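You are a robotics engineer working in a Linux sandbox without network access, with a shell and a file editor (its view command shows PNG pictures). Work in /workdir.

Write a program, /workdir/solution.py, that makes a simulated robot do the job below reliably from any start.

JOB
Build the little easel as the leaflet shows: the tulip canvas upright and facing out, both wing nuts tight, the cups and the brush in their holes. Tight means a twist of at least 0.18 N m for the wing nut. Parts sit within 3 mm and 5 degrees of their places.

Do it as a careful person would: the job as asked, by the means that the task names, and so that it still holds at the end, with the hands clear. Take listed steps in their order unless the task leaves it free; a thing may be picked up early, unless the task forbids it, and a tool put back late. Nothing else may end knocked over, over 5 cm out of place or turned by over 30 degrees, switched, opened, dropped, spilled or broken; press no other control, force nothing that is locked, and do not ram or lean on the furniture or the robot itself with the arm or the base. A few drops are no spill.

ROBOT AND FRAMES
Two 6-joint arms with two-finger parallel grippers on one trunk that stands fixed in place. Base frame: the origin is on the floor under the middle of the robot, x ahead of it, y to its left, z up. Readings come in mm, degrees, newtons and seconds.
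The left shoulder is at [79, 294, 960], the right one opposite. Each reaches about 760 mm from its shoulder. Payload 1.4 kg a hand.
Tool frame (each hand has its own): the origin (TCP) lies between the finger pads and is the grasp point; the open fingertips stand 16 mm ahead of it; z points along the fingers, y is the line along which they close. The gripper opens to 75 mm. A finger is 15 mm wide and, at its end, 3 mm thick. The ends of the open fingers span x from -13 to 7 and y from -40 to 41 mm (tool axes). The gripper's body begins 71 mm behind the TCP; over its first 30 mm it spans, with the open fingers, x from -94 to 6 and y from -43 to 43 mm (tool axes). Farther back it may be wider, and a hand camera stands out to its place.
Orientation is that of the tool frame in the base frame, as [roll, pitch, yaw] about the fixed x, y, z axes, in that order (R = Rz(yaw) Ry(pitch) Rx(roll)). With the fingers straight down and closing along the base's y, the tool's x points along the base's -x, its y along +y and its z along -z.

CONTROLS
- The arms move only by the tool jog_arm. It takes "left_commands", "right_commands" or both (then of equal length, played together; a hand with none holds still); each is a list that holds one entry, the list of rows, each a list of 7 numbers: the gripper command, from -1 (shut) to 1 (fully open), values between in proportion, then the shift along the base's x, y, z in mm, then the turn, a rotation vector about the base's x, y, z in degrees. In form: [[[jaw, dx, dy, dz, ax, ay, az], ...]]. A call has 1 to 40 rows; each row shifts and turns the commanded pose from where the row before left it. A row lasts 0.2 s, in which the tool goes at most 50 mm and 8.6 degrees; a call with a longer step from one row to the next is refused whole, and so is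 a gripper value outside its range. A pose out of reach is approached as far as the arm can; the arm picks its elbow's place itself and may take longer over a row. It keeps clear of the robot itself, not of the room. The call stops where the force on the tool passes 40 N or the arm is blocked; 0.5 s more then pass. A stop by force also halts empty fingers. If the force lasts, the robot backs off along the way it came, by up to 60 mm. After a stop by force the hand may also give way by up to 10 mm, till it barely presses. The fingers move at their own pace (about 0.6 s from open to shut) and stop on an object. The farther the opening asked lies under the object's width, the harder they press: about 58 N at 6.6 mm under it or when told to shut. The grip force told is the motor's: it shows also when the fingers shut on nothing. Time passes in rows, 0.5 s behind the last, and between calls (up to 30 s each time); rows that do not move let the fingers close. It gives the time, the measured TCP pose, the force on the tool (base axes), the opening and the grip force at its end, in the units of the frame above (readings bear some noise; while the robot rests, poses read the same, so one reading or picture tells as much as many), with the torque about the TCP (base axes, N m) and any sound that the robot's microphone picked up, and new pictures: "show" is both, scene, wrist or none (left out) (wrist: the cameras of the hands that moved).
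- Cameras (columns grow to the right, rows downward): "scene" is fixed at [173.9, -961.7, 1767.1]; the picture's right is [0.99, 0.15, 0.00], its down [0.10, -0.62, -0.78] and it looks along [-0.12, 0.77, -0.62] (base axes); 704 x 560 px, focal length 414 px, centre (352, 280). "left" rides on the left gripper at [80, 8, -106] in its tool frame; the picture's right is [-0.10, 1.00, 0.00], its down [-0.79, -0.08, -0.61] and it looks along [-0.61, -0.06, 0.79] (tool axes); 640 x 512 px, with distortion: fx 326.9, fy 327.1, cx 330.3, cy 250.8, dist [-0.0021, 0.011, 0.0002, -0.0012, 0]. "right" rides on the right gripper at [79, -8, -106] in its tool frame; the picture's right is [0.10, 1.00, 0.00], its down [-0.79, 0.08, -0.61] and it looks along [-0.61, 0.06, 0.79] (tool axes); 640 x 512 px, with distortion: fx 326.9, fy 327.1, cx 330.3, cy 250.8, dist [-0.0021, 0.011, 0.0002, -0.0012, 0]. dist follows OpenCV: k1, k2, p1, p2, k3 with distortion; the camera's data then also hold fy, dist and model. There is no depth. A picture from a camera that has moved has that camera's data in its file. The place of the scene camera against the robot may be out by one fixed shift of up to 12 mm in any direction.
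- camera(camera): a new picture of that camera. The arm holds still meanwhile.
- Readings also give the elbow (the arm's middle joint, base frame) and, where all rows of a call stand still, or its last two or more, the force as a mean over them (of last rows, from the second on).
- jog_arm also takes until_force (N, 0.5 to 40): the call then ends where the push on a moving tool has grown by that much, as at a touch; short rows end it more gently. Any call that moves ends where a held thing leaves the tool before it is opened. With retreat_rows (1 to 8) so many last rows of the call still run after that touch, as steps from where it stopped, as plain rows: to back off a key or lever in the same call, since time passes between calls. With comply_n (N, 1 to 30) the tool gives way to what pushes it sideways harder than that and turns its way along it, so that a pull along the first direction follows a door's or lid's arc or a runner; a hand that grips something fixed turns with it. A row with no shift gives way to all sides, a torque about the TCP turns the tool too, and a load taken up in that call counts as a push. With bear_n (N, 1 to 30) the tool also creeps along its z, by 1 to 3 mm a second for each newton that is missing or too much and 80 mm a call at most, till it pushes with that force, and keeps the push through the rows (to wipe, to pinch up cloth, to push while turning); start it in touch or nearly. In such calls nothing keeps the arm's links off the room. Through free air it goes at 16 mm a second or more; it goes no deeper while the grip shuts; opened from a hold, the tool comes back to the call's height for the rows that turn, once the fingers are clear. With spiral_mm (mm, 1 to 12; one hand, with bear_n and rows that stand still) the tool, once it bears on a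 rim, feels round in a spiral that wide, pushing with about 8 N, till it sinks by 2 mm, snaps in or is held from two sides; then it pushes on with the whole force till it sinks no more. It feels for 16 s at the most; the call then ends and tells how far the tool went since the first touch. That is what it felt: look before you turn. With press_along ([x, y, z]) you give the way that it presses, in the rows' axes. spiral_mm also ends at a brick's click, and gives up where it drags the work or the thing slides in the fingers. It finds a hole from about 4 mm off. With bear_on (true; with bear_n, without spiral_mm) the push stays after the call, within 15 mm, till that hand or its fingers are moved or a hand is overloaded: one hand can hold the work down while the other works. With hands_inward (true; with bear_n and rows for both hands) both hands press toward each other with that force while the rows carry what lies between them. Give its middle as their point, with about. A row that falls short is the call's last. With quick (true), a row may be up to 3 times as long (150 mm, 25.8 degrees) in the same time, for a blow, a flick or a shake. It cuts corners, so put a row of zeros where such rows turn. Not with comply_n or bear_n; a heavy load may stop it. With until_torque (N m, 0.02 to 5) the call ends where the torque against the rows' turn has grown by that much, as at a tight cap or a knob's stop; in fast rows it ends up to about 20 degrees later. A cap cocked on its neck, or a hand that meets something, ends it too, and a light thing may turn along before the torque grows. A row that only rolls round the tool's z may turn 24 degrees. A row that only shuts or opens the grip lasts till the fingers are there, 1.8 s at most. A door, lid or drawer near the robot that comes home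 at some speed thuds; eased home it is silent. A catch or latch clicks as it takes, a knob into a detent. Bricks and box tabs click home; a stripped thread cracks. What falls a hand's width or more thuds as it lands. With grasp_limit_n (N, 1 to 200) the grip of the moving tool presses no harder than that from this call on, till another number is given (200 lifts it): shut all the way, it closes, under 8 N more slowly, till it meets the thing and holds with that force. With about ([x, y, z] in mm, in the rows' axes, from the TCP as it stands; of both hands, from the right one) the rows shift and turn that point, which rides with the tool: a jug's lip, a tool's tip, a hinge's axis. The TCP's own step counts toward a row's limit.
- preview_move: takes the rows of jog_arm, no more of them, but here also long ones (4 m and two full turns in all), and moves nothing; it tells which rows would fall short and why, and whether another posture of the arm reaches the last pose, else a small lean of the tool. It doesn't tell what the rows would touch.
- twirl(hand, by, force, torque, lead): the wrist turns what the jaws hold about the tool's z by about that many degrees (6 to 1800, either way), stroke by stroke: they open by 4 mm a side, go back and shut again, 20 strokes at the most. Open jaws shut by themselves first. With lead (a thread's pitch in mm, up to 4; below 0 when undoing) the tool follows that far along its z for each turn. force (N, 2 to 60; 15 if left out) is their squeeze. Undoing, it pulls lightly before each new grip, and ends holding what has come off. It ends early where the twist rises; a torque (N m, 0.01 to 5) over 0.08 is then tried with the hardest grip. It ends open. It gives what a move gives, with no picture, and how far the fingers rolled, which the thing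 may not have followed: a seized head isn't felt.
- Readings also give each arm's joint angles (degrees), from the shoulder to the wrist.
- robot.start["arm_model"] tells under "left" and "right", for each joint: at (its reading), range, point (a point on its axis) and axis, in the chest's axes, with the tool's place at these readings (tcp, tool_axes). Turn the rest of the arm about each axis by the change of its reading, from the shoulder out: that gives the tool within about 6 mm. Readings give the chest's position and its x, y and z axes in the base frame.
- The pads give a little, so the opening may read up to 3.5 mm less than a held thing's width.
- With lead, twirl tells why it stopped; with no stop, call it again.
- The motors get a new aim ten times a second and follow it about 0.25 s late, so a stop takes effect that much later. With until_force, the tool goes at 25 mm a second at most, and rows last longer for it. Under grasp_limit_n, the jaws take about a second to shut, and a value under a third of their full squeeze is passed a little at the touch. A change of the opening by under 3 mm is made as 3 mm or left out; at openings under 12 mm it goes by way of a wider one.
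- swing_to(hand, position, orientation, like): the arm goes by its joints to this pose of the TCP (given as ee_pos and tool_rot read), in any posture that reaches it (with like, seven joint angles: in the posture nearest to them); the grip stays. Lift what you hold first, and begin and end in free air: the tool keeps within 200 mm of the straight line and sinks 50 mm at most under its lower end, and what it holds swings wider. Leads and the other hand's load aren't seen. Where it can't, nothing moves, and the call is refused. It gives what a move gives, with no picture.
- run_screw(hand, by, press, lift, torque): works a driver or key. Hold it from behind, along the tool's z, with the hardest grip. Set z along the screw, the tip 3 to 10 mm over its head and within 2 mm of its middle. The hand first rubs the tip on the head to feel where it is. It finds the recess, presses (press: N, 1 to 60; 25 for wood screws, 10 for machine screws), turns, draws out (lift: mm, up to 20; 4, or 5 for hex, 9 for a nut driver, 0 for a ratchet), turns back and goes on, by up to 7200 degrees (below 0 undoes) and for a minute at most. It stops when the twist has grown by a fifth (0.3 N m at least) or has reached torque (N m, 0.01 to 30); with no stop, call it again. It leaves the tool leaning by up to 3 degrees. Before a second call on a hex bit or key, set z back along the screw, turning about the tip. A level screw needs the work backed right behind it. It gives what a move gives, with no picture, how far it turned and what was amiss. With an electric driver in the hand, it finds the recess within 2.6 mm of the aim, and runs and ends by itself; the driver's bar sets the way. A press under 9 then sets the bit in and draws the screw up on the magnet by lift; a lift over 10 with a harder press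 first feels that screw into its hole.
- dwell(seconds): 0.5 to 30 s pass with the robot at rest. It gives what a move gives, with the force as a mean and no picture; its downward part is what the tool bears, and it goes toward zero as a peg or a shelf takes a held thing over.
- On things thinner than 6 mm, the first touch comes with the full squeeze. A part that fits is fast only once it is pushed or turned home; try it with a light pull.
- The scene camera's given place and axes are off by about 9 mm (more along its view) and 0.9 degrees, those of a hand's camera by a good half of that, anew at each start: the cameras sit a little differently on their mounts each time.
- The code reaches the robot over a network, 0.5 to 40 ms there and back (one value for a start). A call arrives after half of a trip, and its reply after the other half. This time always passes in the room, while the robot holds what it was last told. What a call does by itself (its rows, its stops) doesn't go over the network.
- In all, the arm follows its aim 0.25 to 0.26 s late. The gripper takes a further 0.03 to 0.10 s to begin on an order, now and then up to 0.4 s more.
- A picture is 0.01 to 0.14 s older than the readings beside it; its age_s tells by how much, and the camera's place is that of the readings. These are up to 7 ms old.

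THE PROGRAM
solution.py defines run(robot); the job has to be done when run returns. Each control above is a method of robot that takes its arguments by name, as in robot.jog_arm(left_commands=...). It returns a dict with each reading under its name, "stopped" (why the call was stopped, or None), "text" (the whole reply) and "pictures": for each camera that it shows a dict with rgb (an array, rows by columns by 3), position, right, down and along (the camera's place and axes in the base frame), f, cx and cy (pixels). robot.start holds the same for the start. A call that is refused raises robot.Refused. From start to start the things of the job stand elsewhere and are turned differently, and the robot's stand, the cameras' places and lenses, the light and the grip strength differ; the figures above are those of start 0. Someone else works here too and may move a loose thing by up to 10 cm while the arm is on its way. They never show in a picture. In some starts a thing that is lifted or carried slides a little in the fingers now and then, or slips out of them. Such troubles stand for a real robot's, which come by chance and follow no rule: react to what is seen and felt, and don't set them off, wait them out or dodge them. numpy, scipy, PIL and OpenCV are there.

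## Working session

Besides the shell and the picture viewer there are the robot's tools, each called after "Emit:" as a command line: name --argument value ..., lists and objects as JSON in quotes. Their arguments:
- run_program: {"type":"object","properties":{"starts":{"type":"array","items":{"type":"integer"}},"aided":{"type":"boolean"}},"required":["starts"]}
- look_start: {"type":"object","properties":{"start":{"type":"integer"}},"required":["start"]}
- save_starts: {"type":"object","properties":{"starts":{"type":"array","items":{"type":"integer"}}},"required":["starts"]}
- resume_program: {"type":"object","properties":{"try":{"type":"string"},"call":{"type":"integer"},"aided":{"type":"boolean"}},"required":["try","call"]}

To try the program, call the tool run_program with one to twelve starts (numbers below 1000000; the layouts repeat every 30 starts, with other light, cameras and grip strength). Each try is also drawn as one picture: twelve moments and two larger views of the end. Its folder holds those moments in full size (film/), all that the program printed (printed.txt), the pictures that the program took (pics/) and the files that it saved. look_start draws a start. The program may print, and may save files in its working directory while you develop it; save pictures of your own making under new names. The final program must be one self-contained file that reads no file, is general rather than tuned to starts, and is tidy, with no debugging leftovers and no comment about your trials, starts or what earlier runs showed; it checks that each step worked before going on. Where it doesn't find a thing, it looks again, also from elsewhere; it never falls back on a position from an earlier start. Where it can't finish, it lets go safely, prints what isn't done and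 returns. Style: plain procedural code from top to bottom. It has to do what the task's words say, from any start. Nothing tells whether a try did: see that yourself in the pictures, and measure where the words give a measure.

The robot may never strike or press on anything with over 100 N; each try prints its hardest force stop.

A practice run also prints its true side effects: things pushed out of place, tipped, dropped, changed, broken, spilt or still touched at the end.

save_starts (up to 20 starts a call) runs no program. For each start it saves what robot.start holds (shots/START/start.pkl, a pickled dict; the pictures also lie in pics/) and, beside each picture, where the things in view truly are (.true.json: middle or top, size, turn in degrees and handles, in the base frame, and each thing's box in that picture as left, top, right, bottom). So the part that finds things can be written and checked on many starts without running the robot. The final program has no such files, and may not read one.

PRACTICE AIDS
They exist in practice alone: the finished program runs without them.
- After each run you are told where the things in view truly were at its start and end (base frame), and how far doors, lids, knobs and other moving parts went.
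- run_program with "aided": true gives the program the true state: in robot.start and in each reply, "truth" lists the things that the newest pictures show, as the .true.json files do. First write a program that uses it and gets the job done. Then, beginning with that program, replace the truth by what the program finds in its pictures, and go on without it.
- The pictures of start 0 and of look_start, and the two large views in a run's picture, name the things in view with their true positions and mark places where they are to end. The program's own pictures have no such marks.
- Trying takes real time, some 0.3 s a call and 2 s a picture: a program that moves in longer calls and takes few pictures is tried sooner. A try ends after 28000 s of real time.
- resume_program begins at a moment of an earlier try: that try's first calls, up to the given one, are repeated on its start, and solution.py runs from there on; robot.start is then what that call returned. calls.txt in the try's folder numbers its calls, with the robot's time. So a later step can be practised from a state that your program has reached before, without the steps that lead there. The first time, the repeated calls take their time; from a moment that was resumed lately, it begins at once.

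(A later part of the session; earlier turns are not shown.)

```bash
cd /workdir && sed -n 560,1131p src/work.py
```

```text
    line = (inv(C)[:3, 3] - point) * 0.008
    spread = np.diag(np.square([0.1] * 3 + [0.15] * 3))
    spread[:3, :3] += np.outer(line, line)
    return spread


def edge_info(view, model, C, others):
    """What the model's edges would tell about its pose in the view; a sliver of it counts for little."""
    points, tangents, _ = contour(view, model, C, others)
    if len(points) < 8:
        return np.zeros((6, 6))
    J = slope(view, C, points, image_edges(view, C, points, tangents)[1])
    return J.T @ J / 4 * min(len(points) / 50, 1) ** 8


def watch(step, goal):
    """Takes the free hand to a new place from which its camera best sees the held part meet its place."""
    held, W = S['held'], S['things']['base']['pose']
    hand, mate, easel_known = OTHER[held['hand']], *easel_parts(step)
    tips = np.array(step['tips'], float)
    point = apply(W @ frame(step['out'] * step['lead']) @ goal, tips.mean(0))
    boxes = obstacles(hand)
    for T in (way_in(step, goal, 0), way_in(step, goal, step['lead'])):
        boxes += arm_boxes(held['hand'], solve_arm(held['hand'], T)[0], 75, load_of(held['hand']), 20)
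    options = np.concatenate([lookouts(hand, point, distance, boxes)[:25] for distance in (200, 250, 310)])
    part = tool(held['hand']) @ held['pose']
    own = unit((inv(part) @ camera_pose(held['hand'], angles(held['hand'])))[:3, 3] - tips.mean(0))
    known = np.diag(1 / np.square([2.0] * 6))
    known[:3, :3] += (np.eye(3) - np.outer(own, own)) / 0.6 ** 2
    across = np.diag([1, 0.1, 0.1] if step['kind'] == 'canvas' else 1 - 0.8 * np.abs(step['out']))
    doubts = []
    for T in options:
        view = dict(S['blank'][hand], pose=T @ S['mount'][hand])
        for_part, for_mate = around(view)
        C, E, X = inv(view['pose']) @ part, inv(view['pose']) @ W, adjoint(inv(part) @ W)
        spread = X @ np.linalg.inv(edge_info(view, mate, E, for_mate) + easel_known) @ X.T + slop(C, tips.mean(0))
        info = edge_info(view, held['model'], C, for_part)
        spread = np.linalg.inv(known + np.linalg.solve(np.eye(6) + info @ spread, info))
        at_tips = [across @ goal[:3, :3] @ adjoint(frame(-tip))[:3] for tip in tips]
        doubts.append(np.sqrt(max(np.trace(A @ spread @ A.T) for A in at_tips)) + 0.5 * np.exp(-norm(gap(tool(hand), T)[:3]) / 70))
    for k in np.argsort(doubts)[:4]:
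        try:
            travel(hand, options[k], 75)
            log('watch', len(options), np.sort(doubts)[[0, len(doubts) // 2]], options[k][:3, 3])
            return [hand]
        except Trouble:
            continue
    return []


def see_base(view, reach=5):
    """Fits the base to the view, near where it was last seen."""
    base = S['things']['base']
    prior, others = inv(view['pose']) @ base['pose'], in_front(view, 'base')
    start = best_shift(view, base['model'], prior, reach, others)
    result = fit(view, base['model'], start, [6, 6, 1.5, 0.3, 0.3, 2], others, (4, 2.5, 1.5, 1, 0.8), prior)
    result['pose'] = view['pose'] @ result['C']
    log_fit(view, 'base', base['model'], result, others, gap(base['pose'], result['pose']))
    return result


def follow_base(views, reach=5):
    """Notes where the base has been pushed to, if it has. True if it was seen."""
    base = S['things']['base']
    good = [r for r in (see_base(view, reach) for view in views) if r['support'] > 0.65 and r['count'] > 70]
    if good:
        moved = np.average([gap(base['pose'], r['pose'])[[0, 1, 5]] for r in good], 0, [r['count'] ** 2 for r in good])
        if norm(moved[:2]) > 2.5 or abs(moved[2]) > 0.6:
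            log('easel moved', moved)
            base['pose'] = nudged(base['pose'], moved)
    return len(good) > 0


def see_mate(view, step, others):
    """Fits the part of the easel that the step's part goes into."""
    mate, known = easel_parts(step)
    prior = inv(view['pose']) @ S['things']['base']['pose']
    starts = (prior, best_shift(view, mate, prior, 9, others))
    result = max((fit(view, mate, start, known, others, (3, 2, 1.5, 1, 0.8), prior) for start in starts), key=lambda r: r['support'])
    log_fit(view, 'mate', mate, result, others, untwist(inv(prior) @ result['C']))
    return result


def known_about(T, shifts, turns):
    """A prior in a model's frame, from spreads along and about the axes of a frame T in it."""
    back = adjoint(inv(T))
    return back.T @ np.diag(1 / np.square([*shifts, *turns])) @ back


def evidence(result, prior, hold, spread, least=0):
    """What a fit's edges alone tell about the change from its prior, given a further spread: a weight and a pull."""
    damp = np.linalg.inv(np.eye(6) + result['info'] @ spread) * (result['support'] > 0.45 and result['count'] > least)
    return damp @ result['info'], damp @ (result['info'] + hold) @ untwist(inv(prior) @ result['C'])


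def see_held(view, others):
    """Fits the held part in its own hand's view, and follows it if it has slid between the pads."""
    held = S['held']
    to_camera = inv(view['pose']) @ tool(held['hand'])
    prior, pads = to_camera @ held['taken'], inv(held['taken']) @ PAD
    hold = known_about(pads, (1, 0.25, 1), (0.4, 0.7, 0.4))
    result = fit(view, held['model'], prior, hold, others, (2.5, 1.5, 1, 0.8))
    if result['support'] < (0.5 if result['count'] < 80 else 0.75):
        loose = known_about(pads, (4, 0.4, 4), (0.7, 6, 0.7))
        starts = [prior @ pads @ shift(x, 0, z) @ ry(turn) @ inv(pads) for x, z, turn in SLIDES]
        best = max((fit(view, held['model'], start, loose, others, prior=prior) for start in starts), key=lambda r: r['support'])
        if best['support'] > max(result['support'] + 0.15, 0.65):
            log('slid in the hand', result['support'], best['support'], untwist(inv(prior @ pads) @ best['C'] @ pads))
            prior, hold = best['C'], hold / 4
            held.update(taken=inv(to_camera) @ prior, slid=True)
            result = fit(view, held['model'], prior, hold, others, (1.5, 1, 0.8))
    log_fit(view, 'held ' + held['name'], held['model'], result, others, untwist(inv(prior @ pads) @ result['C'] @ pads))
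    return result['support'], hold, *evidence(result, prior, hold, slop(prior, pads[:3, 3]))


SLIDES = [(0, 0, 0), (0, 0, 4), (4, 0, 0), (-4, 0, 0), (0, 0, 6), (0, 0, -6), (0, 0, 13), (0, 0, -13)]


def line_up(step, hands):
    """Measures how the held part stands to its place in the easel, with the cameras of these hands, its own first.

    Two small errors are weighed, both in the part's frame: of the hand against the easel, and of the part in the hand.
    True if the part was seen in the hand.
    """
    held, views = S['held'], [look(hand) for hand in hands]
    seen = follow_base(views)
    W, tip = S['things']['base']['pose'], np.mean(step['tips'], 0)
    known = easel_parts(step)[1]
    support, hold, weight, own_pull = see_held(views[0], around(views[0])[0])
    X = inv(W) @ tool(held['hand']) @ held['taken']
    total, pull, both = np.zeros((12, 12)), np.concatenate([np.zeros(6), own_pull]), np.hstack([np.eye(6)] * 2)
    total[:6, :6], total[6:, 6:] = known_about(inv(held['taken']), (2.5, 2.5, 2.5), (0.5, 0.5, 0.5)), hold + weight
    for view in views:
        for_part, for_mate = around(view)
        prior = inv(view['pose']) @ W
        mate = see_mate(view, step, for_mate)
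        seen |= mate['support'] > 0.4
        if view is views[0]:
            weight, more = evidence(mate, prior, known, slop(prior, apply(X, tip)))
            total[:6, :6] += adjoint(X).T @ weight @ adjoint(X)
            pull[:6] -= adjoint(X).T @ more
        elif mate['support'] > 0.45:
            so_far, A = both @ np.linalg.solve(total, pull), adjoint(inv(X))
            spread = A @ np.linalg.inv(mate['info'] + known) @ A.T + slop(mate['C'] @ X, tip)
            hold = np.linalg.inv(both @ np.linalg.solve(total, both.T) + spread) / 2
            prior = mate['C'] @ X @ twist(so_far)
            starts = (prior, mate['C'] @ inv(W) @ tool(held['hand']) @ held['pose'])
            part = max((fit(view, held['model'], start, hold, for_part, (3, 2, 1.5, 1, 0.8), prior) for start in starts),
                       key=lambda r: r['support'])
            log_fit(view, held['name'], held['model'], part, for_part, untwist(inv(prior) @ part['C']))
            if 'slid' in held and part['support'] < 0.58:
                raise Trouble('the ' + held['name'] + ' has slid in the fingers')
            weight, more = evidence(part, prior, hold, spread, 27)
            total += both.T @ weight @ both
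            pull += both.T @ (more + weight @ so_far)
    if not seen:
        S['doubts'].add('base')
        raise Trouble('the easel is not where it was')
    change = np.linalg.solve(total, pull)
    log('line_up', change, np.sqrt(np.diag(both @ np.linalg.solve(total, both.T))))
    held['pose'] = held['taken'] @ twist(both @ change)
    return support > 0.5


def ramp(keys):
    """Rows between key rows; the first number of a key tells how many rows lead to it."""
    keys = np.array(keys, float)
    return np.concatenate([keys[:1, 1:]] + [np.linspace(a[1:], b[1:], int(b[0]) + 1)[1:] for a, b in zip(keys, keys[1:])])


def leaning(step, goal, signs):
    """The tool's poses, forces and bearing points that work a part in: it lands leaning, so that one edge dips into the
    hole, slides till that edge meets the hole's wall, and is then set straight."""
    held, W = S['held'], S['things']['base']['pose']
    out = W[:3, :3] @ step['out']
    u, v = signs[0] * W[:3, 0], signs[1] * np.cross(out, W[:3, 0])
    mouth = frame(out * step['lead']) @ W @ goal @ inv(held['pose'])
    tips = apply(held['pose'], np.array(step['tips'], float))
    first = tips[(apply(mouth, tips) @ u).argmax()]
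    lean, swing = (5.0, 0.0) if len(tips) == 1 else (3.0, 1.3)
    # rows, lean to u and to v, swing of the far tip, slide along u and v, height, force along u and v, press, way to the middle
    k = ramp([(0, lean, 5, -swing, -2.2, -2.2, 5, 0, 0, 0, 0), (4, lean, 5, -swing, -2.2, -2.2, -1.5, 0, 0, 0, 0),
              (2, lean, 5, -swing, -2.2, -2.2, -1.5, 0, 0, 1, 0), (6, lean, 5, -swing, 1.2, 1.2, -1.5, 0.7, 0.7, 1, 0),
              (2, lean, 5, -swing, 1.2, 1.2, -3, 0.7, 0.7, 1.2, 0), (5, 0, 5, -swing, 0, 1.2, -4, 0, 0.7, 1.2, 1),
              (5, 0, 5, swing, 0, 1.2, -4, 0, 0.7, 1.2, 1), (5, 0, 0, 0, 0, 0, -5, 0, 0, 1.5, 1),
              (2, 0.7, 0, 0, 0, 0, -5, 0, 0, 1.8, 1), (2, -0.7, -1, 0, 0, 0, -5, 0, 0, 1.8, 1), (2, 0, 0, 0, 0, 0, -5, 0, 0, 1.8, 1)])
    k[:, 5] = np.maximum(k[:, 5], -0.9 / stiffness(held['hand'], mouth, first, out))
    u2, v2, pivot = step['sense'] * u, step['sense'] * v, apply(mouth, first)
    turns = rot(k[:, :3] @ [np.cross(out, u), np.cross(out, v), np.cross(v2, u)])
    poses = frame(pivot + k[:, 3:6] @ [u2, v2, out], turns) @ frame(-pivot) @ mouth
    return poses, k[:, 6:9] @ [u2, v2, -out], first + k[:, 9:] * (tips.mean(0) - first)


def height_of(step, goal):
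    """How far the held part's tips still are from home, the farthest of them."""
    held, W = S['held'], S['things']['base']['pose']
    tips = np.array(step['tips'], float)
    return ((apply(inv(W) @ tool(held['hand']) @ held['pose'], tips) - apply(goal, tips)) @ step['out']).max()


def way_in(step, goal, height):
    """The tool's pose with the held part so high over its home."""
    return S['things']['base']['pose'] @ frame(step['out'] * height) @ goal @ inv(S['held']['pose'])


def turned(T, point, turns):
    """The tool's pose turned about one of its points by each of the rotation vectors."""
    return frame(apply(T, point), rot(turns)) @ frame(-apply(T, point)) @ T


def relax(hand):
    """Takes the strain off a hand that is held fast."""
    for _ in range(2):
        drive(hand, [tool(hand)] * 2)


def press_home(step, goal, hands):
    """Pushes the entered part home, harder and with a wiggle where it sticks. True if it got there."""
    held, W = S['held'], S['things']['base']['pose']
    hand, out, tip = held['hand'], W[:3, :3] @ step['out'], apply(held['pose'], np.mean(step['tips'], 0))
    S['goal'][hand] = way_in(step, goal, max(min(height_of(step, goal), step['lead'] - 5), 0))
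    glide(hand, way_in(step, goal, -1), 6, push=-out * step['force'][0] / 2, point=tip)
    log('home?', height_of(step, goal), off_by(hand, way_in(step, goal, 0), tip))
    T = way_in(step, goal, 0)
    wiggle = np.array([(1, 0), (0, 1), (-1, 0), (0, -1), (0, 0), (0, 0)]) @ [W[:3, 0], np.cross(out, W[:3, 0])] * 0.8
    for force in step['force']:
        drive(hand, turned(T, tip, wiggle), -out * force, tip, (6, 2))
        log('pushed', force, height_of(step, goal), off_by(hand, T, tip), gap(T, tool(hand))[3:], S['now'][hand + '_force'])
        if height_of(step, goal) < 0.8:
            break
    drive(hand, [way_in(step, goal, min(height_of(step, goal), 0))] * 2, -out / 2, tip, (6, 2))
    log('eased', height_of(step, goal), off_by(hand, T, tip))
    return height_of(step, goal) < 3


def centre_home(step, goal, hands):
    """Stands the canvas down in the middle of the groove, along which it can slide."""
    held, along = S['held'], S['things']['base']['pose'][:3, 0]
    hand, lead = held['hand'], 0.0
    for attempt in range(6):
        S['goal'][hand], T = tool(hand), frame(along * lead) @ way_in(step, goal, 0)
        settle(hand, shift(z=4) @ T, held['pose'][:3, 3], 1.0, tries=2)
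        drive(hand, shift(z=np.array([2, 0, -1, -1, -1])) @ T, -np.array([0, 0, 0, 1, 2])[:, None] * UP, held['pose'][:3, 3])
        line_up(step, hands)
        aside = off_by(hand, way_in(step, goal, 0), held['pose'][:3, 3]) @ along
        log('aside', aside, height_of(step, goal))
        if abs(aside) < 0.65 + 0.15 * attempt:
            break
        lead -= aside / 2
    return height_of(step, goal) < 3


def caught(step, goal, hands):
    """True if the nut is seen to have sunk far enough onto its stud for the thread to hold it."""
    line_up(step, hands)
    log('caught?', height_of(step, goal))
    return height_of(step, goal) < step['lead'] - 2.6


def drop_home(step, goal, hands):
    """Lowers the washer till the fingertips are just over the crossbar. True if it is seen to be on the stud."""
    held = S['held']
    S['goal'][held['hand']] = way_in(step, goal, height_of(step, goal))
    glide(held['hand'], way_in(step, goal, 4), 2)
    seen = line_up(step, hands)
    off = off_by(held['hand'], way_in(step, goal, 0), held['pose'][:3, 3])
    log('home?', seen, off, (tool(held['hand']) @ held['pose'])[2, 2])
    return seen and norm(off[:2]) < 8 and off[2] < 8.8


def twist_in(step, goal, hands):
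    """Twists the entered peg on, under a push that the loose base can bear. True if it is far enough in to stay."""
    held = S['held']
    hand, out, tip = held['hand'], S['things']['base']['pose'][:3, :3] @ step['out'], apply(held['pose'], step['tips'][0])
    for force in step['force']:
        k = ramp([(0, 0, force / 2), (2, 0, force)] + [(3, 8, force), (3, -8, force)] * 4 + [(3, 0, force)])
        drive(hand, turned(way_in(step, goal, max(height_of(step, goal) - 2, 0)), tip, k[:, :1] * out), -k[:, 1:] * out, tip)
< truncated lines 278-299 >
...sert(step, goal, hands):
    """Works the held part into the mouth of its place and then home."""
    held, lead = S['held'], step['lead']
    hand, out = held['hand'], S['things']['base']['pose'][:3, :3] @ step['out']
    strokes = np.array([leaning(step, goal, signs)[0][[0, 6, 14, 24]] for signs in step['leans']])
    q, slack = solve_arm(hand, strokes)
    free = clearance(hand, q.reshape(-1, 6), opening(hand), obstacles(hand)).reshape(slack.shape)
    ease = np.minimum(slack.min(1), 6) + np.minimum(free.min(1), 3) * 2
    order = [int(k) for k in np.argsort(-ease) if ease[k] > min(ease.max() - 2, 4)]
    log('leans', slack.min(1), free.min(1), order)
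    for attempt in range(12):
        settle(hand, way_in(step, goal, lead + 6), apply(held['pose'], np.mean(step['tips'], 0)), 1.5, out, 2)
        if attempt % 4 == 3:
            hands[1:] = watch(step, goal) or hands[1:]
        line_up(step, hands)
        if height_of(step, goal) > lead - step['bite']:
            enter(step, goal, step['leans'][order[attempt % len(order)]])
        log('entered?', attempt, height_of(step, goal) - lead)
        if height_of(step, goal) < lead - step['bite'] and step['finish'](step, goal, hands):
            return
        drive(hand, [tool(hand)] * 2)
    raise Trouble('the ' + held['name'] + ' did not go in')


def bring(step, goal):
    """Takes the held part to just before its place, and the other hand to where it can watch. Gives the hands that see it."""
    hand = S['held']['hand']
    travel(hand, S['things']['base']['pose'] @ frame(step['hover']) @ goal @ inv(S['held']['pose']))
    hands = [hand] + watch(step, goal)
    line_up(step, hands)
    return hands


# ---------------------------------------------------------------- checking a fitted part, and pinching a peg home

def see_fitted(view, name, step):
    """How the part that was let go sits in the easel, or None if the view doesn't show it there; and the easel's pose."""
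    thing = S['things'][name]
    follow_base([view])
    thing['pose'] = S['things']['base']['pose'] @ thing['seat']
    mate, slide = see_mate(view, step, in_front(view, 'base')), 4 * (step['kind'] == 'peg')
    prior, others = mate['C'] @ thing['seat'], in_front(view, name)
    hold = firmness(thing['seat'], 1.2 + slide * np.abs(step['out']), (1.5, 1.5, 1.5))
    starts = [mate['C'] @ frame(step['out'] * way * slide) @ thing['seat'] for way in {0, -1, 1, -2, -3, 2} if slide or way == 0]
    part = max((fit(view, thing['model'], start, hold, others, (3, 2, 1.5, 1, 0.8)) for start in starts), key=lambda r: r['support'])
    seat, line = inv(mate['C']) @ part['C'], unit(apply(inv(mate['C']), (0, 0, 0)) - thing['seat'][:3, 3])
    off = gap(thing['seat'], seat)[:3] * (1 - np.abs(step['out']) * (slide > 0))
    log_fit(view, 'placed ' + name, thing['model'], part, others, gap(step['goal'], seat))
    log('placed', name, view['hand'], mate['support'], part['count'], part['support'], gap(step['goal'], seat)[:3], norm(off - line * (off @ line)))
    there = part['support'] > 0.56 and part['count'] > 20 and norm(off - line * (off @ line)) < 3
    return seat if there else None, view['pose'] @ mate['C']


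def is_there(name, step):
    """True if a hand's camera shows the part in its place, from where the hands are or from another side."""
    hands = [S['things'][name]['by'], OTHER[S['things'][name]['by']]] * 3
    for turn in range(step['kind'] == 'canvas', 6):
        if see_fitted(look(hands[turn]) if turn < 2 else look_at(hands[turn], name, 160 + 20 * turn), name, step)[0] is not None:
            return True
    return False


PINCH = np.array([-3.0, 0.0, 7.0])


def pinch_costs(hand, step, things, least=2):
    """The least cost of setting the fingers before a peg and behind its upright, first straight and then askew.

    Gives that cost and, in the base's frame, the tool's two poses; the hand comes from the upright's outer side.
    """
    outward = 90 - 90 * np.sign(step['goal'][0, 3])
    flip, pitch, roll, askew = np.array([(180 * (pitch > 0), pitch, roll, askew) for pitch in (-46, -50, -55, -60, 60, 63)
                                         for roll in (0, -4, 4) for askew in (-33, 33)]).T
    poses = np.array([step['goal'] @ shift(y=-4) @ rx(roll) @ rz(outward + flip + turn) @ ry(-pitch) @ frame(R=DOWN) @ frame(-PINCH)
                      for turn in np.outer([0, 1, 1 / 3, 2 / 3], askew)])
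    stations = np.concatenate([poses, shift(y=-8) @ poses[:1], shift(y=-8) @ poses[:1] @ shift(z=-30), poses[1:] @ shift(z=-30)])
    cost = effort(hand, things['base']['pose'] @ stations, 75, scenery(things), least) + np.abs(roll) / 4 + (pitch > 0)
    return cost.min(), poses[:2, cost.argmin()]


def pinch(hand, end, width):
    """Shuts the fingers bit by bit from that opening on, while the tool goes to end, and opens them again."""
    poses = np.concatenate([[S['goal'][hand]] * 3, between(S['goal'][hand], end, 10), [end] * 4])
    S['goal'][hand] = end
    send(hand, forward(hand, beyond(hand, solve_arm(hand, poses)[0])), ramp([(0, width + 8), (3, width), (10, 29), (3, 25)])[:, 0], grasp_limit_n=200)
    log('pinched', opening(hand), S['now'][hand + '_gripper_force'], gap(end, tool(hand)))
    set_grip(hand, 68)


def pinch_home(name, step):
    """Squeezes the entered peg into its upright. True once it is seen to be home.

    The straight pinch ends when the peg's tip comes out behind and meets the finger; the askew one leaves room for the tip,
    and a last straight one sets the peg square again.
    """
    costs, poses = both_hands(pinch_costs, step, S['things'])
    log('pinch', costs)
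    if np.isinf(costs.min()):
        raise Trouble('there is no room to press the ' + name + ' home')
    hand, (straight, askew) = list(SIDE)[costs.argmin()], poses[costs.argmin()]
    park(OTHER[hand])
    travel(hand, S['things']['base']['pose'] @ shift(y=-6) @ straight @ shift(z=-30), 75)
    for attempt in range(5):
        seat, W = see_fitted(look(hand), name, step)
        log_truth(name)
        if seat is not None:
            S['things'][name]['seat'] = seat
        proud = (S['things'][name]['seat'] - step['goal'])[:3, 3] @ step['out']
        if seat is not None and proud < 1.5 + 0.3 * attempt or seat is None and attempt > 0:
            break
        if proud > 6:
            settle(hand, W @ shift(y=1 - proud / 2) @ straight, PINCH, 1.5, tries=2, width=75)
            pinch(hand, W @ shift(y=-1) @ straight, 38 + proud)
        glide(hand, W @ straight)
        settle(hand, W @ shift(y=-1) @ askew, PINCH, 1.5, tries=2)
        pinch(hand, W @ askew, 44)
        glide(hand, W @ shift(y=2) @ straight)
        pinch(hand, S['goal'][hand], 46)
        glide(hand, W @ straight @ shift(z=-30), width=75)
    return seat is not None and proud < 2.7


# ---------------------------------------------------------------- tightening a wing nut

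def wrench_costs(hand, step, things, least=2, ends=np.arange(0, 360, 15), span=90):
    """The least cost of turning a nut on its stud by span degrees, so that the grip ends at one of these yaws; that grip and yaw."""
    W, G = things['base']['pose'], grip_poses('nut')
    stations = np.array([shift(z=z) @ rz(turn) for z in (3, 9) for turn in np.linspace(-8, span + 6, 5)] + [shift(z=35) @ rz(span)])
    T = frame(apply(W, step['goal'][:3, 3])) @ rz(ends)[:, None] @ stations[:, None, None] @ G
    others = boxes_of(block(-22, 22, -22, 22, 0, 24), W @ shift(-2 * step['goal'][0, 3]) @ step['goal'])
    cost = effort(hand, T.reshape(len(T), -1, 4, 4), 46, scenery(things) + others, least).reshape(T.shape[1:3])
    cost += own_costs('nut') + distrust(hand, T[0])
    turn, grip = np.unravel_index(cost.argmin(), cost.shape)
    return cost.min(), G[grip], ends[turn]


def reach_nut(name, step, ends, span):
    """Takes the hand that can best turn the nut so to just over it. Gives that hand, its grip and the yaw to end at, or None."""
    costs, grips, ends = both_hands(wrench_costs, step, without(name), 2, ends, span)
    log('wrench', costs, ends)
    if np.isinf(costs.min()):
        return None
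    hand, grip, end = list(SIDE)[costs.argmin()], grips[costs.argmin()], ends[costs.argmin()]
    at = S['things']['base']['pose'] @ S['things'][name]['seat']
    S['failed'].append(dict(hand=hand, T=frame(at[:3, 3]) @ rz(end - 8) @ grip))
    park(OTHER[hand])
    travel(hand, frame(at[:3, 3] + 25 * UP) @ rz(end + span) @ grip, 46)
    return hand, grip, end


def note_nut(name, pose):
    S['things'][name].update(pose=pose, seat=inv(S['things']['base']['pose']) @ pose)


def see_nut(hand, name, sure=0.62):
    """Notes where the nut stands and how it is turned; other turns are tried unless the fit is sure. True if it is there."""
    view, pose = look(hand), S['things']['base']['pose'] @ S['things'][name]['seat']
    prior = inv(view['pose']) @ pose
    best = fit(view, NUT, best_shift(view, NUT, prior, 6), [2, 2, 1, 0.5, 0.5, 1.5], (), (3, 2, 1.5, 1, 0.8), prior)
    if best['support'] < sure:
        starts = [best_shift(view, NUT, prior @ rz(turn), 12) for turn in range(0, 180, 12)]
        other = max((fit(view, NUT, start, [3, 3, 1, 0.5, 0.5, 5]) for start in starts), key=lambda r: r['support'])
        best = other if other['support'] > best['support'] + 0.04 else best
    seen = view['pose'] @ best['C']
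    log_fit(view, 'nut', NUT, best, (), gap(pose, seen))
    note_nut(name, frame(seen[:3, 3]) @ rz(yaw_of(seen)) if best['support'] > 0.55 else pose)
    return best['support'] > 0.55


def grip_nut(hand, name, grip, yaw):
    """Shuts the fingers on the nut with the grip at that yaw. Gives the nut's place."""
    at = frame(S['things'][name]['pose'][:3, 3])
    settle(hand, at @ rz(yaw) @ grip, inv(grip)[:3, 3], 1.2, tries=2)
    set_grip(hand, 0, 2, grasp_limit_n=200)
    return at


def free_nut(hand, name, grip, start, then=()):
    """Opens the fingers and goes on through the poses then. Notes how far they have turned the nut since that yaw."""
    thing, turn = S['things'][name], wrap(start - yaw_of(tool(hand) @ inv(grip)))
    note_nut(name, thing['pose'] @ rz(-turn))
    thing['turned'] = thing.get('turned', 0) + turn
    S['failed'] = S['failed'] if turn < 20 else []
    drive(hand, [tool(hand)] * 3 + list(then), pace=(30, 8), width=46)


def twist_on(hand):
    """The clockwise torque (N m) of the fingers, from how far the soft joints trail their command."""
    q = angles(hand)
    J = leverage(hand, q, PAD[:3, 3]) / STIFFNESS[:, None]
    usual = np.diag(np.square(0.25 / np.array([5, 5, 5, 0.08, 0.08, 2])))
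    return -np.linalg.solve(J.T @ J + usual, J.T @ (joints(hand, S['aim'][hand])[0] - q))[5]


def run_down(name, step):
    """Gives the nut quarter turns, held by its hub and by its wing tips in turn, till it bites. False if it isn't on the stud."""
    plan, misses = reach_nut(name, step, np.arange(0, 360, 15), 90), 0
    if plan is None:
        raise Trouble('there is no room to turn the ' + name)
    hand, grip, end = plan
    for stroke in range(32):
        seen = see_nut(hand, name)
        start = min(end + 12 + (yaw_of(S['things'][name]['pose']) - end - 12) % 90, end + 96)
        at = grip_nut(hand, name, grip, start)
        misses = misses + 1 if opening(hand) < 9 else 0
        free = misses or drive(hand, at @ rz(np.linspace(start, end, 13)[1:]) @ grip, pace=(30, 8), until_torque=0.15)
        yaw = end + wrap(yaw_of(tool(hand) @ inv(grip)) - end)
        log('stroke', start - end, yaw - end, opening(hand), twist_on(hand))
        if misses > 2 or not misses and (not free or yaw > end + 1.3):
            break
        free_nut(hand, name, grip, start, at @ rz(np.linspace(yaw, end + 90, 13)) @ grip)
    relax(hand)
    free_nut(hand, name, grip, start)
    retreat(hand, 25)
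    return see_nut(hand, name, 1) or seen or not misses


def tighten(name, step):
    """Turns the nut on bit by bit, by its wing tips or else by its hub. True once it takes about twice the twist asked for."""
    before = yaw_of(S['things'][name]['pose'])
    for across, span, width in ((94, 30, 26), (0, 60, 9)):
        plan = reach_nut(name, step, before + across - span - np.array([0, 180]), span)
        if plan:
            break
    else:
        return False
    hand, grip, end = plan
    see_nut(hand, name)
    start = end + span + np.clip(wrap(yaw_of(S['things'][name]['pose']) - before, 180), -6, 6)
    at, twists, tight = grip_nut(hand, name, grip, start), [0, 0, 0], False
    for yaw in np.arange(start - 3, end - 7, -3):
        if tight or opening(hand) < width or not drive(hand, [at @ rz(yaw) @ grip] * 3):
            break
        twists.append(twist_on(hand))
        log('tighten', start - yaw, opening(hand), twists[-1], S['now'][hand + '_ft_torque'][2])
        tight = (twists[-1] > 0.42 or min(twists[-4:]) > 0.32) and S['now'][hand + '_ft_torque'][2] > 0.2
    relax(hand)
    free_nut(hand, name, grip, start)
    retreat(hand, 25)
    see_nut(hand, name, 1)
    return tight


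def screw_down(name, step):
    """Runs the nut down and tightens it. False if it isn't on the stud."""
    for attempt in range(9):
        if attempt % 3 == 0 and not run_down(name, step):
            return False
        if tighten(name, step) and S['things'][name]['turned'] > 1200:
            log('screwed', S['things'][name]['turned'])
            return True
    raise Trouble('the ' + name + ' could not be tightened')


# ---------------------------------------------------------------- the leaflet's steps

def step(kind, place, lead, hover, tips=((0, 0, 0),), out=UP, force=(2.5, 5, 10), sense=1, bite=3.2, finish=press_home,
         leans=((1, 1), (1, -1), (-1, -1), (-1, 1))):
    return dict(kind=kind, goal=shift(*place), lead=lead, hover=np.array(hover, float), tips=tips, out=np.array(out, float),
                force=force, sense=sense, bite=bite, finish=finish, leans=leans)


ENDS = [(x, 0, 0) for x in POSTS]
ONE_WAY = ((1, -1), (-1, -1))
STEPS = ([step('upright', (x, 35, 0), 18, (0, 0, 48), [(0, 0, -18)]) for x in POSTS[::-1]]
         + [step('peg', (x, 27.2, 22), 20, (0, -42, 18), [(0, 20, 0)], (0, -1, 0), (2.5, 3, 3.5),
                 bite=1.2, finish=twist_in, leans=ONE_WAY) for x in POSTS]
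         + [step('ledge', (0, 35, 29), 131, (0, 0, 178), ENDS, sense=-1),
            step('canvas', (0, 16.3, 42), 13, (0, -22, 42), ENDS, finish=centre_home, leans=ONE_WAY),
            step('clamp', (0, 35, 132), 28, (0, 0, 75), ENDS, sense=-1),
            step('crossbar', (0, 35, 160), 23, (0, 0, 48), ENDS, sense=-1)]
         + [step('washer', (x, 35, 172), 11, (0, 0, 36), sense=-1, bite=2.8, finish=drop_home) for x in POSTS]
         + [step('nut', (x, 35, 174), 9, (0, 0, 34), sense=-1, bite=0.8, finish=caught) for x in POSTS]
         + [step('cup', (x, -50, -20), 20, (0, 0, 48)) for x in (-45, 45)] + [step('brush', (103, -48, -20), 20, (0, 0, 48))])
```

```bash
cd /workdir && sed -n 834,862p src/work.py; cat src/ctl.py
```

```text
    for force in step['force']:
        k = ramp([(0, 0, force / 2), (2, 0, force)] + [(3, 8, force), (3, -8, force)] * 4 + [(3, 0, force)])
        drive(hand, turned(way_in(step, goal, max(height_of(step, goal) - 2, 0)), tip, k[:, :1] * out), -k[:, 1:] * out, tip)
        drive(hand, [way_in(step, goal, height_of(step, goal))] * 3)
        line_up(step, hands)
        depth = step['lead'] - height_of(step, goal)
        log('twisted', force, depth, off_by(hand, way_in(step, goal, 0), tip))
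        if not 1.5 < depth < 6:
            break
    return depth > 4.8


def enter(step, goal, signs):
    """Leans the held part into the mouth of its place, and follows it a little if it gives way."""
    hand, (poses, forces, points) = S['held']['hand'], leaning(step, goal, signs)
    settle(hand, poses[0], points[0], 1.0, S['things']['base']['pose'][:3, :3] @ step['out'], 3)
    if not drive(hand, poses[1:], forces[1:], points[1:]):
        raise Trouble('the ' + hand + ' arm was stopped at the easel')
    for _ in range(2):
        if 1 < step['lead'] - height_of(step, goal) < step['bite']:
            log('probe', height_of(step, goal) - step['lead'])
            drive(hand, [way_in(step, goal, height_of(step, goal) - 1.5)] * 2, forces[-1], points[-1])


def insert(step, goal, hands):
    """Works the held part into the mouth of its place and then home."""
    held, lead = S['held'], step['lead']
    hand, out = held['hand'], S['things']['base']['pose'][:3, :3] @ step['out']
    strokes = np.array([leaning(step, goal, signs)[0][[0, 6, 14, 24]] for signs in step['leans']])


# ---------------------------------------------------------------- moving

class Trouble(Exception):
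    """A step did not work out; the text says how."""


def reading(hand):
    now = S['now']
    return frame(now[hand + '_ee_pos'], Rotation.from_euler('xyz', now[hand + '_tool_rot'], degrees=True).as_matrix())


def angles(hand):
    return joints(hand, reading(hand))[0]


def tool(hand):
    return true_pose(hand, angles(hand))


def opening(hand):
    return S['now'][hand + '_opening']


def send(hand, aims, width=None, **options):
    """Plays the aims (commanded poses) row by row. True if the call ran to its end."""
    jaws = np.zeros(len(aims)) + (S['jaw'][hand] if width is None else np.clip(width / 37.5 - 1, -1, 1))
    S['jaw'][hand] = jaws[-1]
    for first in range(0, len(aims), 40):
        part = np.concatenate([[S['aim'][hand]], aims[first:first + 40]])
        rows = np.column_stack([jaws[first:first + 40], gap(part[:-1], part[1:])]).tolist()
        S['now'] = S['robot'].jog_arm(**{hand + '_commands': [rows]}, **options)
        stopped = S['now']['stopped'] or ''
        short = stopped or 'out of reach' in S['now']['text'] or norm(gap(part[-1], reading(hand))[:3]) > 45
        log_call(hand, part, options)
        S['aim'][hand] = part[-1]
        if short:
            anchor(hand)
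        check_hold(hand, stopped)
        if short:
            return False
    return True


def anchor(hand):
    """Commands the arm to where it stands, since a call that falls short leaves its commanded pose unknown."""
    now, q = S['now'], angles(hand)
    S['aim'][hand] = reading(hand)
    S['adrift'].add(hand)
    if np.minimum(q - Q_LOW, Q_HIGH - q).min() > 2.5:
        with contextlib.suppress(S['robot'].Refused):
            log_swing(hand)
            S['now'] = S['robot'].swing_to(hand=hand, position=now[hand + '_ee_pos'], orientation=now[hand + '_tool_rot'],
                                           like=now[hand + '_joint angles'])
            log('anchored', hand, S['now']['stopped'], gap(S['aim'][hand], reading(hand)))
            S['adrift'] -= set() if S['now']['stopped'] else {hand}


def check_hold(hand, stopped):
    """Notes a part that has slipped out of the fingers as lying somewhere below them."""
    held = S['held']
    if held and held['hand'] == hand and (opening(hand) < held['width'] - 4 or 'left the tool' in stopped):
        pose = tool(hand) @ held['pose']
        under = shift(*pose[:2, 3], TABLE) @ rz(yaw_of(pose @ inv(KINDS[held['kind']]['rest']))) @ KINDS[held['kind']]['rest']
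        S['things'][held['name']] = new_thing(held['kind'], held['source'] if norm((pose - held['source'])[:2, 3]) < 15 else under)
        S['held'], S['goal'][hand] = None, tool(hand)
        S['doubts'].add(held['name'])
        raise Trouble('the ' + held['name'] + ' slipped out of the fingers')


def new_thing(kind, pose):
    if 'cup' in kind:
        kind = 'cup' if pose[2, 2] > 0.9 else 'tipped cup'
    return {'kind': kind, 'model': KINDS[kind]['model'], 'pose': pose}


def in_rows(hand, path, pace):
    """Cuts a path of joint angles into commanded poses, at most pace mm and degrees apart."""
    aims = [S['aim'][hand]]
    for a, b in zip([joints(hand, aims[0])[0]] + list(path[:-1]), path):
        count = int(np.abs(b - a).max() / 9) + 1
        while True:
            poses = np.concatenate([aims[-1:], forward(hand, np.linspace(a, b, count + 1)[1:])])
            steps = gap(poses[:-1], poses[1:])
            excess = max(norm(steps[:, :3]).max() / pace[0], norm(steps[:, 3:]).max() / pace[1])
            if excess <= 1:
                break
            count = int(count * excess) + 1
        aims += list(poses[1:])
    return np.array(aims[1:])


def set_grip(hand, width, rows=3, **options):
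    send(hand, np.array([S['aim'][hand]] * rows), width, **options)


def leverage(hand, q, point):
    """For each joint, the shift (m) of a point of the tool and its turn, per radian."""
    links = chain(hand, q)
    axes = joint_axes(hand, links)
    at = (links[6][..., :3, :3] * np.asarray(point, float)[..., None, :]).sum(-1) + links[6][..., :3, 3]
    arms = at[..., None, :] - np.stack([link[..., :3, 3] for link in links[:6]], -2)
    return np.concatenate([np.cross(axes, arms) / 1000, axes], -1)


def stiffness(hand, T, point, way):
    """The force (N) for each mm that a point of the tool, held in line, is commanded beyond a stop."""
    J = leverage(hand, solve_arm(hand, T)[0], point)[:, :3]
    return way @ np.linalg.solve(1000 * J.T @ (np.radians(1 / STIFFNESS)[:, None] * J), way)


def beyond(hand, q, push=(0, 0, 0), point=(0, 0, 0)):
    """The command with which the soft joints reach q, bear the load, and push (N) with a point of the tool."""
    loads, held = [(point, push)], S['held']
    if held and held['hand'] == hand:
        loads.append((apply(held['pose'], KINDS[held['kind']]['middle']), UP * held['weight']))
    torque = sum((leverage(hand, q, at)[..., :3] * np.asarray(force, float)[..., None, :]).sum(-1) for at, force in loads)
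    return np.clip(q + S['lag'][hand] + torque / STIFFNESS, Q_LOW + 0.5, Q_HIGH - 0.5)


def drive(hand, poses, push=(0, 0, 0), point=(0, 0, 0), pace=(30, 6), **options):
    """Takes the tool through true poses."""
    S['goal'][hand] = poses[-1]
    return send(hand, in_rows(hand, beyond(hand, solve_arm(hand, np.asarray(poses))[0], push, point), pace), **options)


def glide(hand, T, step=12.0, **options):
    """Goes straight to T, in rows of step mm at most."""
    way = gap(S['goal'][hand], T)
    count = int(max(norm(way[:3]) / step, norm(way[3:]) / 5)) + 1
    return drive(hand, between(S['goal'][hand], T, count), **options)


def off_by(hand, T, point):
    return apply(tool(hand), point) - apply(T, point)


def settle(hand, T, point=(0, 0, 0), within=1.0, way=UP, tries=4, **options):
    """Goes to T through free air and corrects till the point is within so many mm, twice that along the way.

    A hand that stays far off has met something.
    """
    offs = []
    for attempt in range(tries):
        arrived = glide(hand, T, **options)
        off = off_by(hand, T, point)
        offs.append(off)
        if norm(off) > (3.6 if not arrived else 9 if attempt else 13.2):
            log('  settle', *offs)
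            S['goal'][hand], S['lag'][hand] = tool(hand), np.zeros(6)
            anchor(hand)
            raise Trouble('the ' + hand + ' hand was held up')
        if norm(off - way * (off @ way) / 2) < within:
            break
        S['lag'][hand] += 0.5 * np.clip(solve_arm(hand, T)[0] - angles(hand), -2, 2)
    log('  settle', *offs)


# ---------------------------------------------------------------- calibration

def look(hand):
    """A picture of the hand's camera, with the camera's pose and the hand itself masked out."""
    reply = S['robot'].camera(camera=hand)
    view = make_view(reply['pictures'][hand])
    view.update(hand=hand, q=angles(hand), opening=opening(hand))
    view['pose'] = camera_pose(hand, view['q'])
    view['blocked'] = cover(view, gripper(round(view['opening'])), inv(S['mount'][hand]), 3)
    log_view(view, reply)
    return view


def misses(sights, marks):
    out = np.zeros((len(sights), 6))
    for hand in SIDE:
        own = [i for i, sight in enumerate(sights) if sight['hand'] == hand]
        if own:
            q, C, mark = (np.array([sights[i][key] for i in own]) for key in ('q', 'C', 'mark'))
            out[own] = untwist(inv(marks[mark]) @ camera_pose(hand, q) @ C)
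    return out


def note_sight(view, result, mark):
    """Keeps a measured pose of something that stands still, for the arm's calibration."""
    slop = adjoint(inv(S['mount'][view['hand']] @ result['C'])) * [0.5, 0.5, 0.5, 0.12, 0.12, 0.12]
    spread = np.linalg.inv(result['info'] + np.eye(6) * 1e-3) + slop @ slop.T
    S['sights'].append({'hand': view['hand'], 'q': view['q'], 'C': result['C'], 'mark': mark,
                        'weight': np.linalg.inv(np.linalg.cholesky(spread))})


def oddness():
    """How unusual both arms' errors are, in spreads; a shoulder's level shift counts by what is left of it at the tool."""
    away = np.array([S['errors'][hand] - ARM_USUAL for hand in SIDE])
    for row, hand in zip(away, SIDE):
        q = joints(hand, frame((400, 300 * SIDE[hand], 850), DOWN))[0]
        row[12:14] = (true_pose(hand, q) - forward(hand, q))[:2, 3] - [1.4, 0]
    return away / ARM_SPREAD


def calibrate():
    """Adjusts both arms' errors and the places of the things seen till all sights agree."""
    sights, size = S['sights'], len(ARM_USUAL)
    weights = np.array([sight['weight'] for sight in sights])
    own = np.array([sight['mark'] for sight in sights])
    for scale in (30, 8, 4, 3):
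        marks = np.array(S['marks'])
        miss, odd = misses(sights, marks), oddness()
        J = np.zeros((len(sights), 6, 2 * size + 3 * len(marks)))
        hold = np.eye(J.shape[2]) / 100
        for k in range(size):
            for hand in SIDE:
                S['errors'][hand][k] += 0.01
            change, odder = (misses(sights, marks) - miss) / 0.01, (oddness() - odd) / 0.01
            for i, hand in enumerate(SIDE):
                S['errors'][hand][k] -= 0.01
                J[:, :, i * size + k] = change * np.array([sight['hand'] == hand for sight in sights])[:, None]
                hold[i * size:(i + 1) * size, i * size + k] = odder[i]
        for k, step in enumerate(np.eye(3) * 0.01):
            J[np.arange(len(sights)), :, 2 * size + 3 * own + k] = (misses(sights, nudged(marks, step)) - miss) / 0.01
        miss = (weights @ miss[..., None])[..., 0]
        trust = 1 / np.sqrt(1 + (norm(miss) / scale) ** 2)
        J = np.vstack([((weights @ J) * trust[:, None, None]).reshape(6 * len(sights), -1), hold])
        step = -np.linalg.solve(J.T @ J, J.T @ np.concatenate([(miss * trust[:, None]).ravel(), odd.ravel(), np.zeros(3 * len(marks))]))
        for i, hand in enumerate(SIDE):
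            S['errors'][hand] += step[i * size:(i + 1) * size]
        S['marks'] = list(nudged(marks, step[2 * size:].reshape(-1, 3)))
    log('calibrate', len(sights), np.sort(norm(miss))[[len(miss) // 2, -1]], *[S['errors'][hand].round(1) for hand in SIDE])


def nudged(T, step):
    """The pose slid over the table and turned about its own origin by step (x, y, yaw)."""
    step = np.asarray(step, float)
    return frame(T[..., :3, 3] + step * [1, 1, 0], (rz(step[..., 2]) @ T)[..., :3, :3])


def begin(robot):
    S.clear()
    S.update(robot=robot, now=robot.start, sights=[], marks=[], jaw={hand: 1.0 for hand in SIDE},
             errors={hand: ARM_USUAL.copy() for hand in SIDE}, mount={hand: mount(hand) for hand in SIDE})
    S.update(aim={hand: reading(hand) for hand in SIDE}, goal={hand: tool(hand) for hand in SIDE},
             lag={hand: np.zeros(6) for hand in SIDE}, things={}, held=None, blank={}, doubts=set(), failed=[], keep_off=[], shunned=[],
             adrift=set(), chance=np.random.default_rng(0),
             table=np.array([[100, -820], [860, 840]]), prepared=0, done=0, unchecked=None, riding=None, upset=False)


def find_camera(hand):
    views = []
    for width in (30, 50, 75):
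        set_grip(hand, width, 4)
        views.append(look(hand))
        views[-1]['blocked'][:] = 0
    S['mount'][hand], support = find_mount(hand, views)
    S['blank'][hand] = {key: views[-1][key] for key in ('hand', 'fx', 'fy', 'cx', 'cy', 'dist')}
    S['blank'][hand]['blocked'] = cover(views[-1], gripper(75), inv(S['mount'][hand]), 3)
    log('mount', hand, untwist(inv(mount(hand)) @ S['mount'][hand]), support)
```

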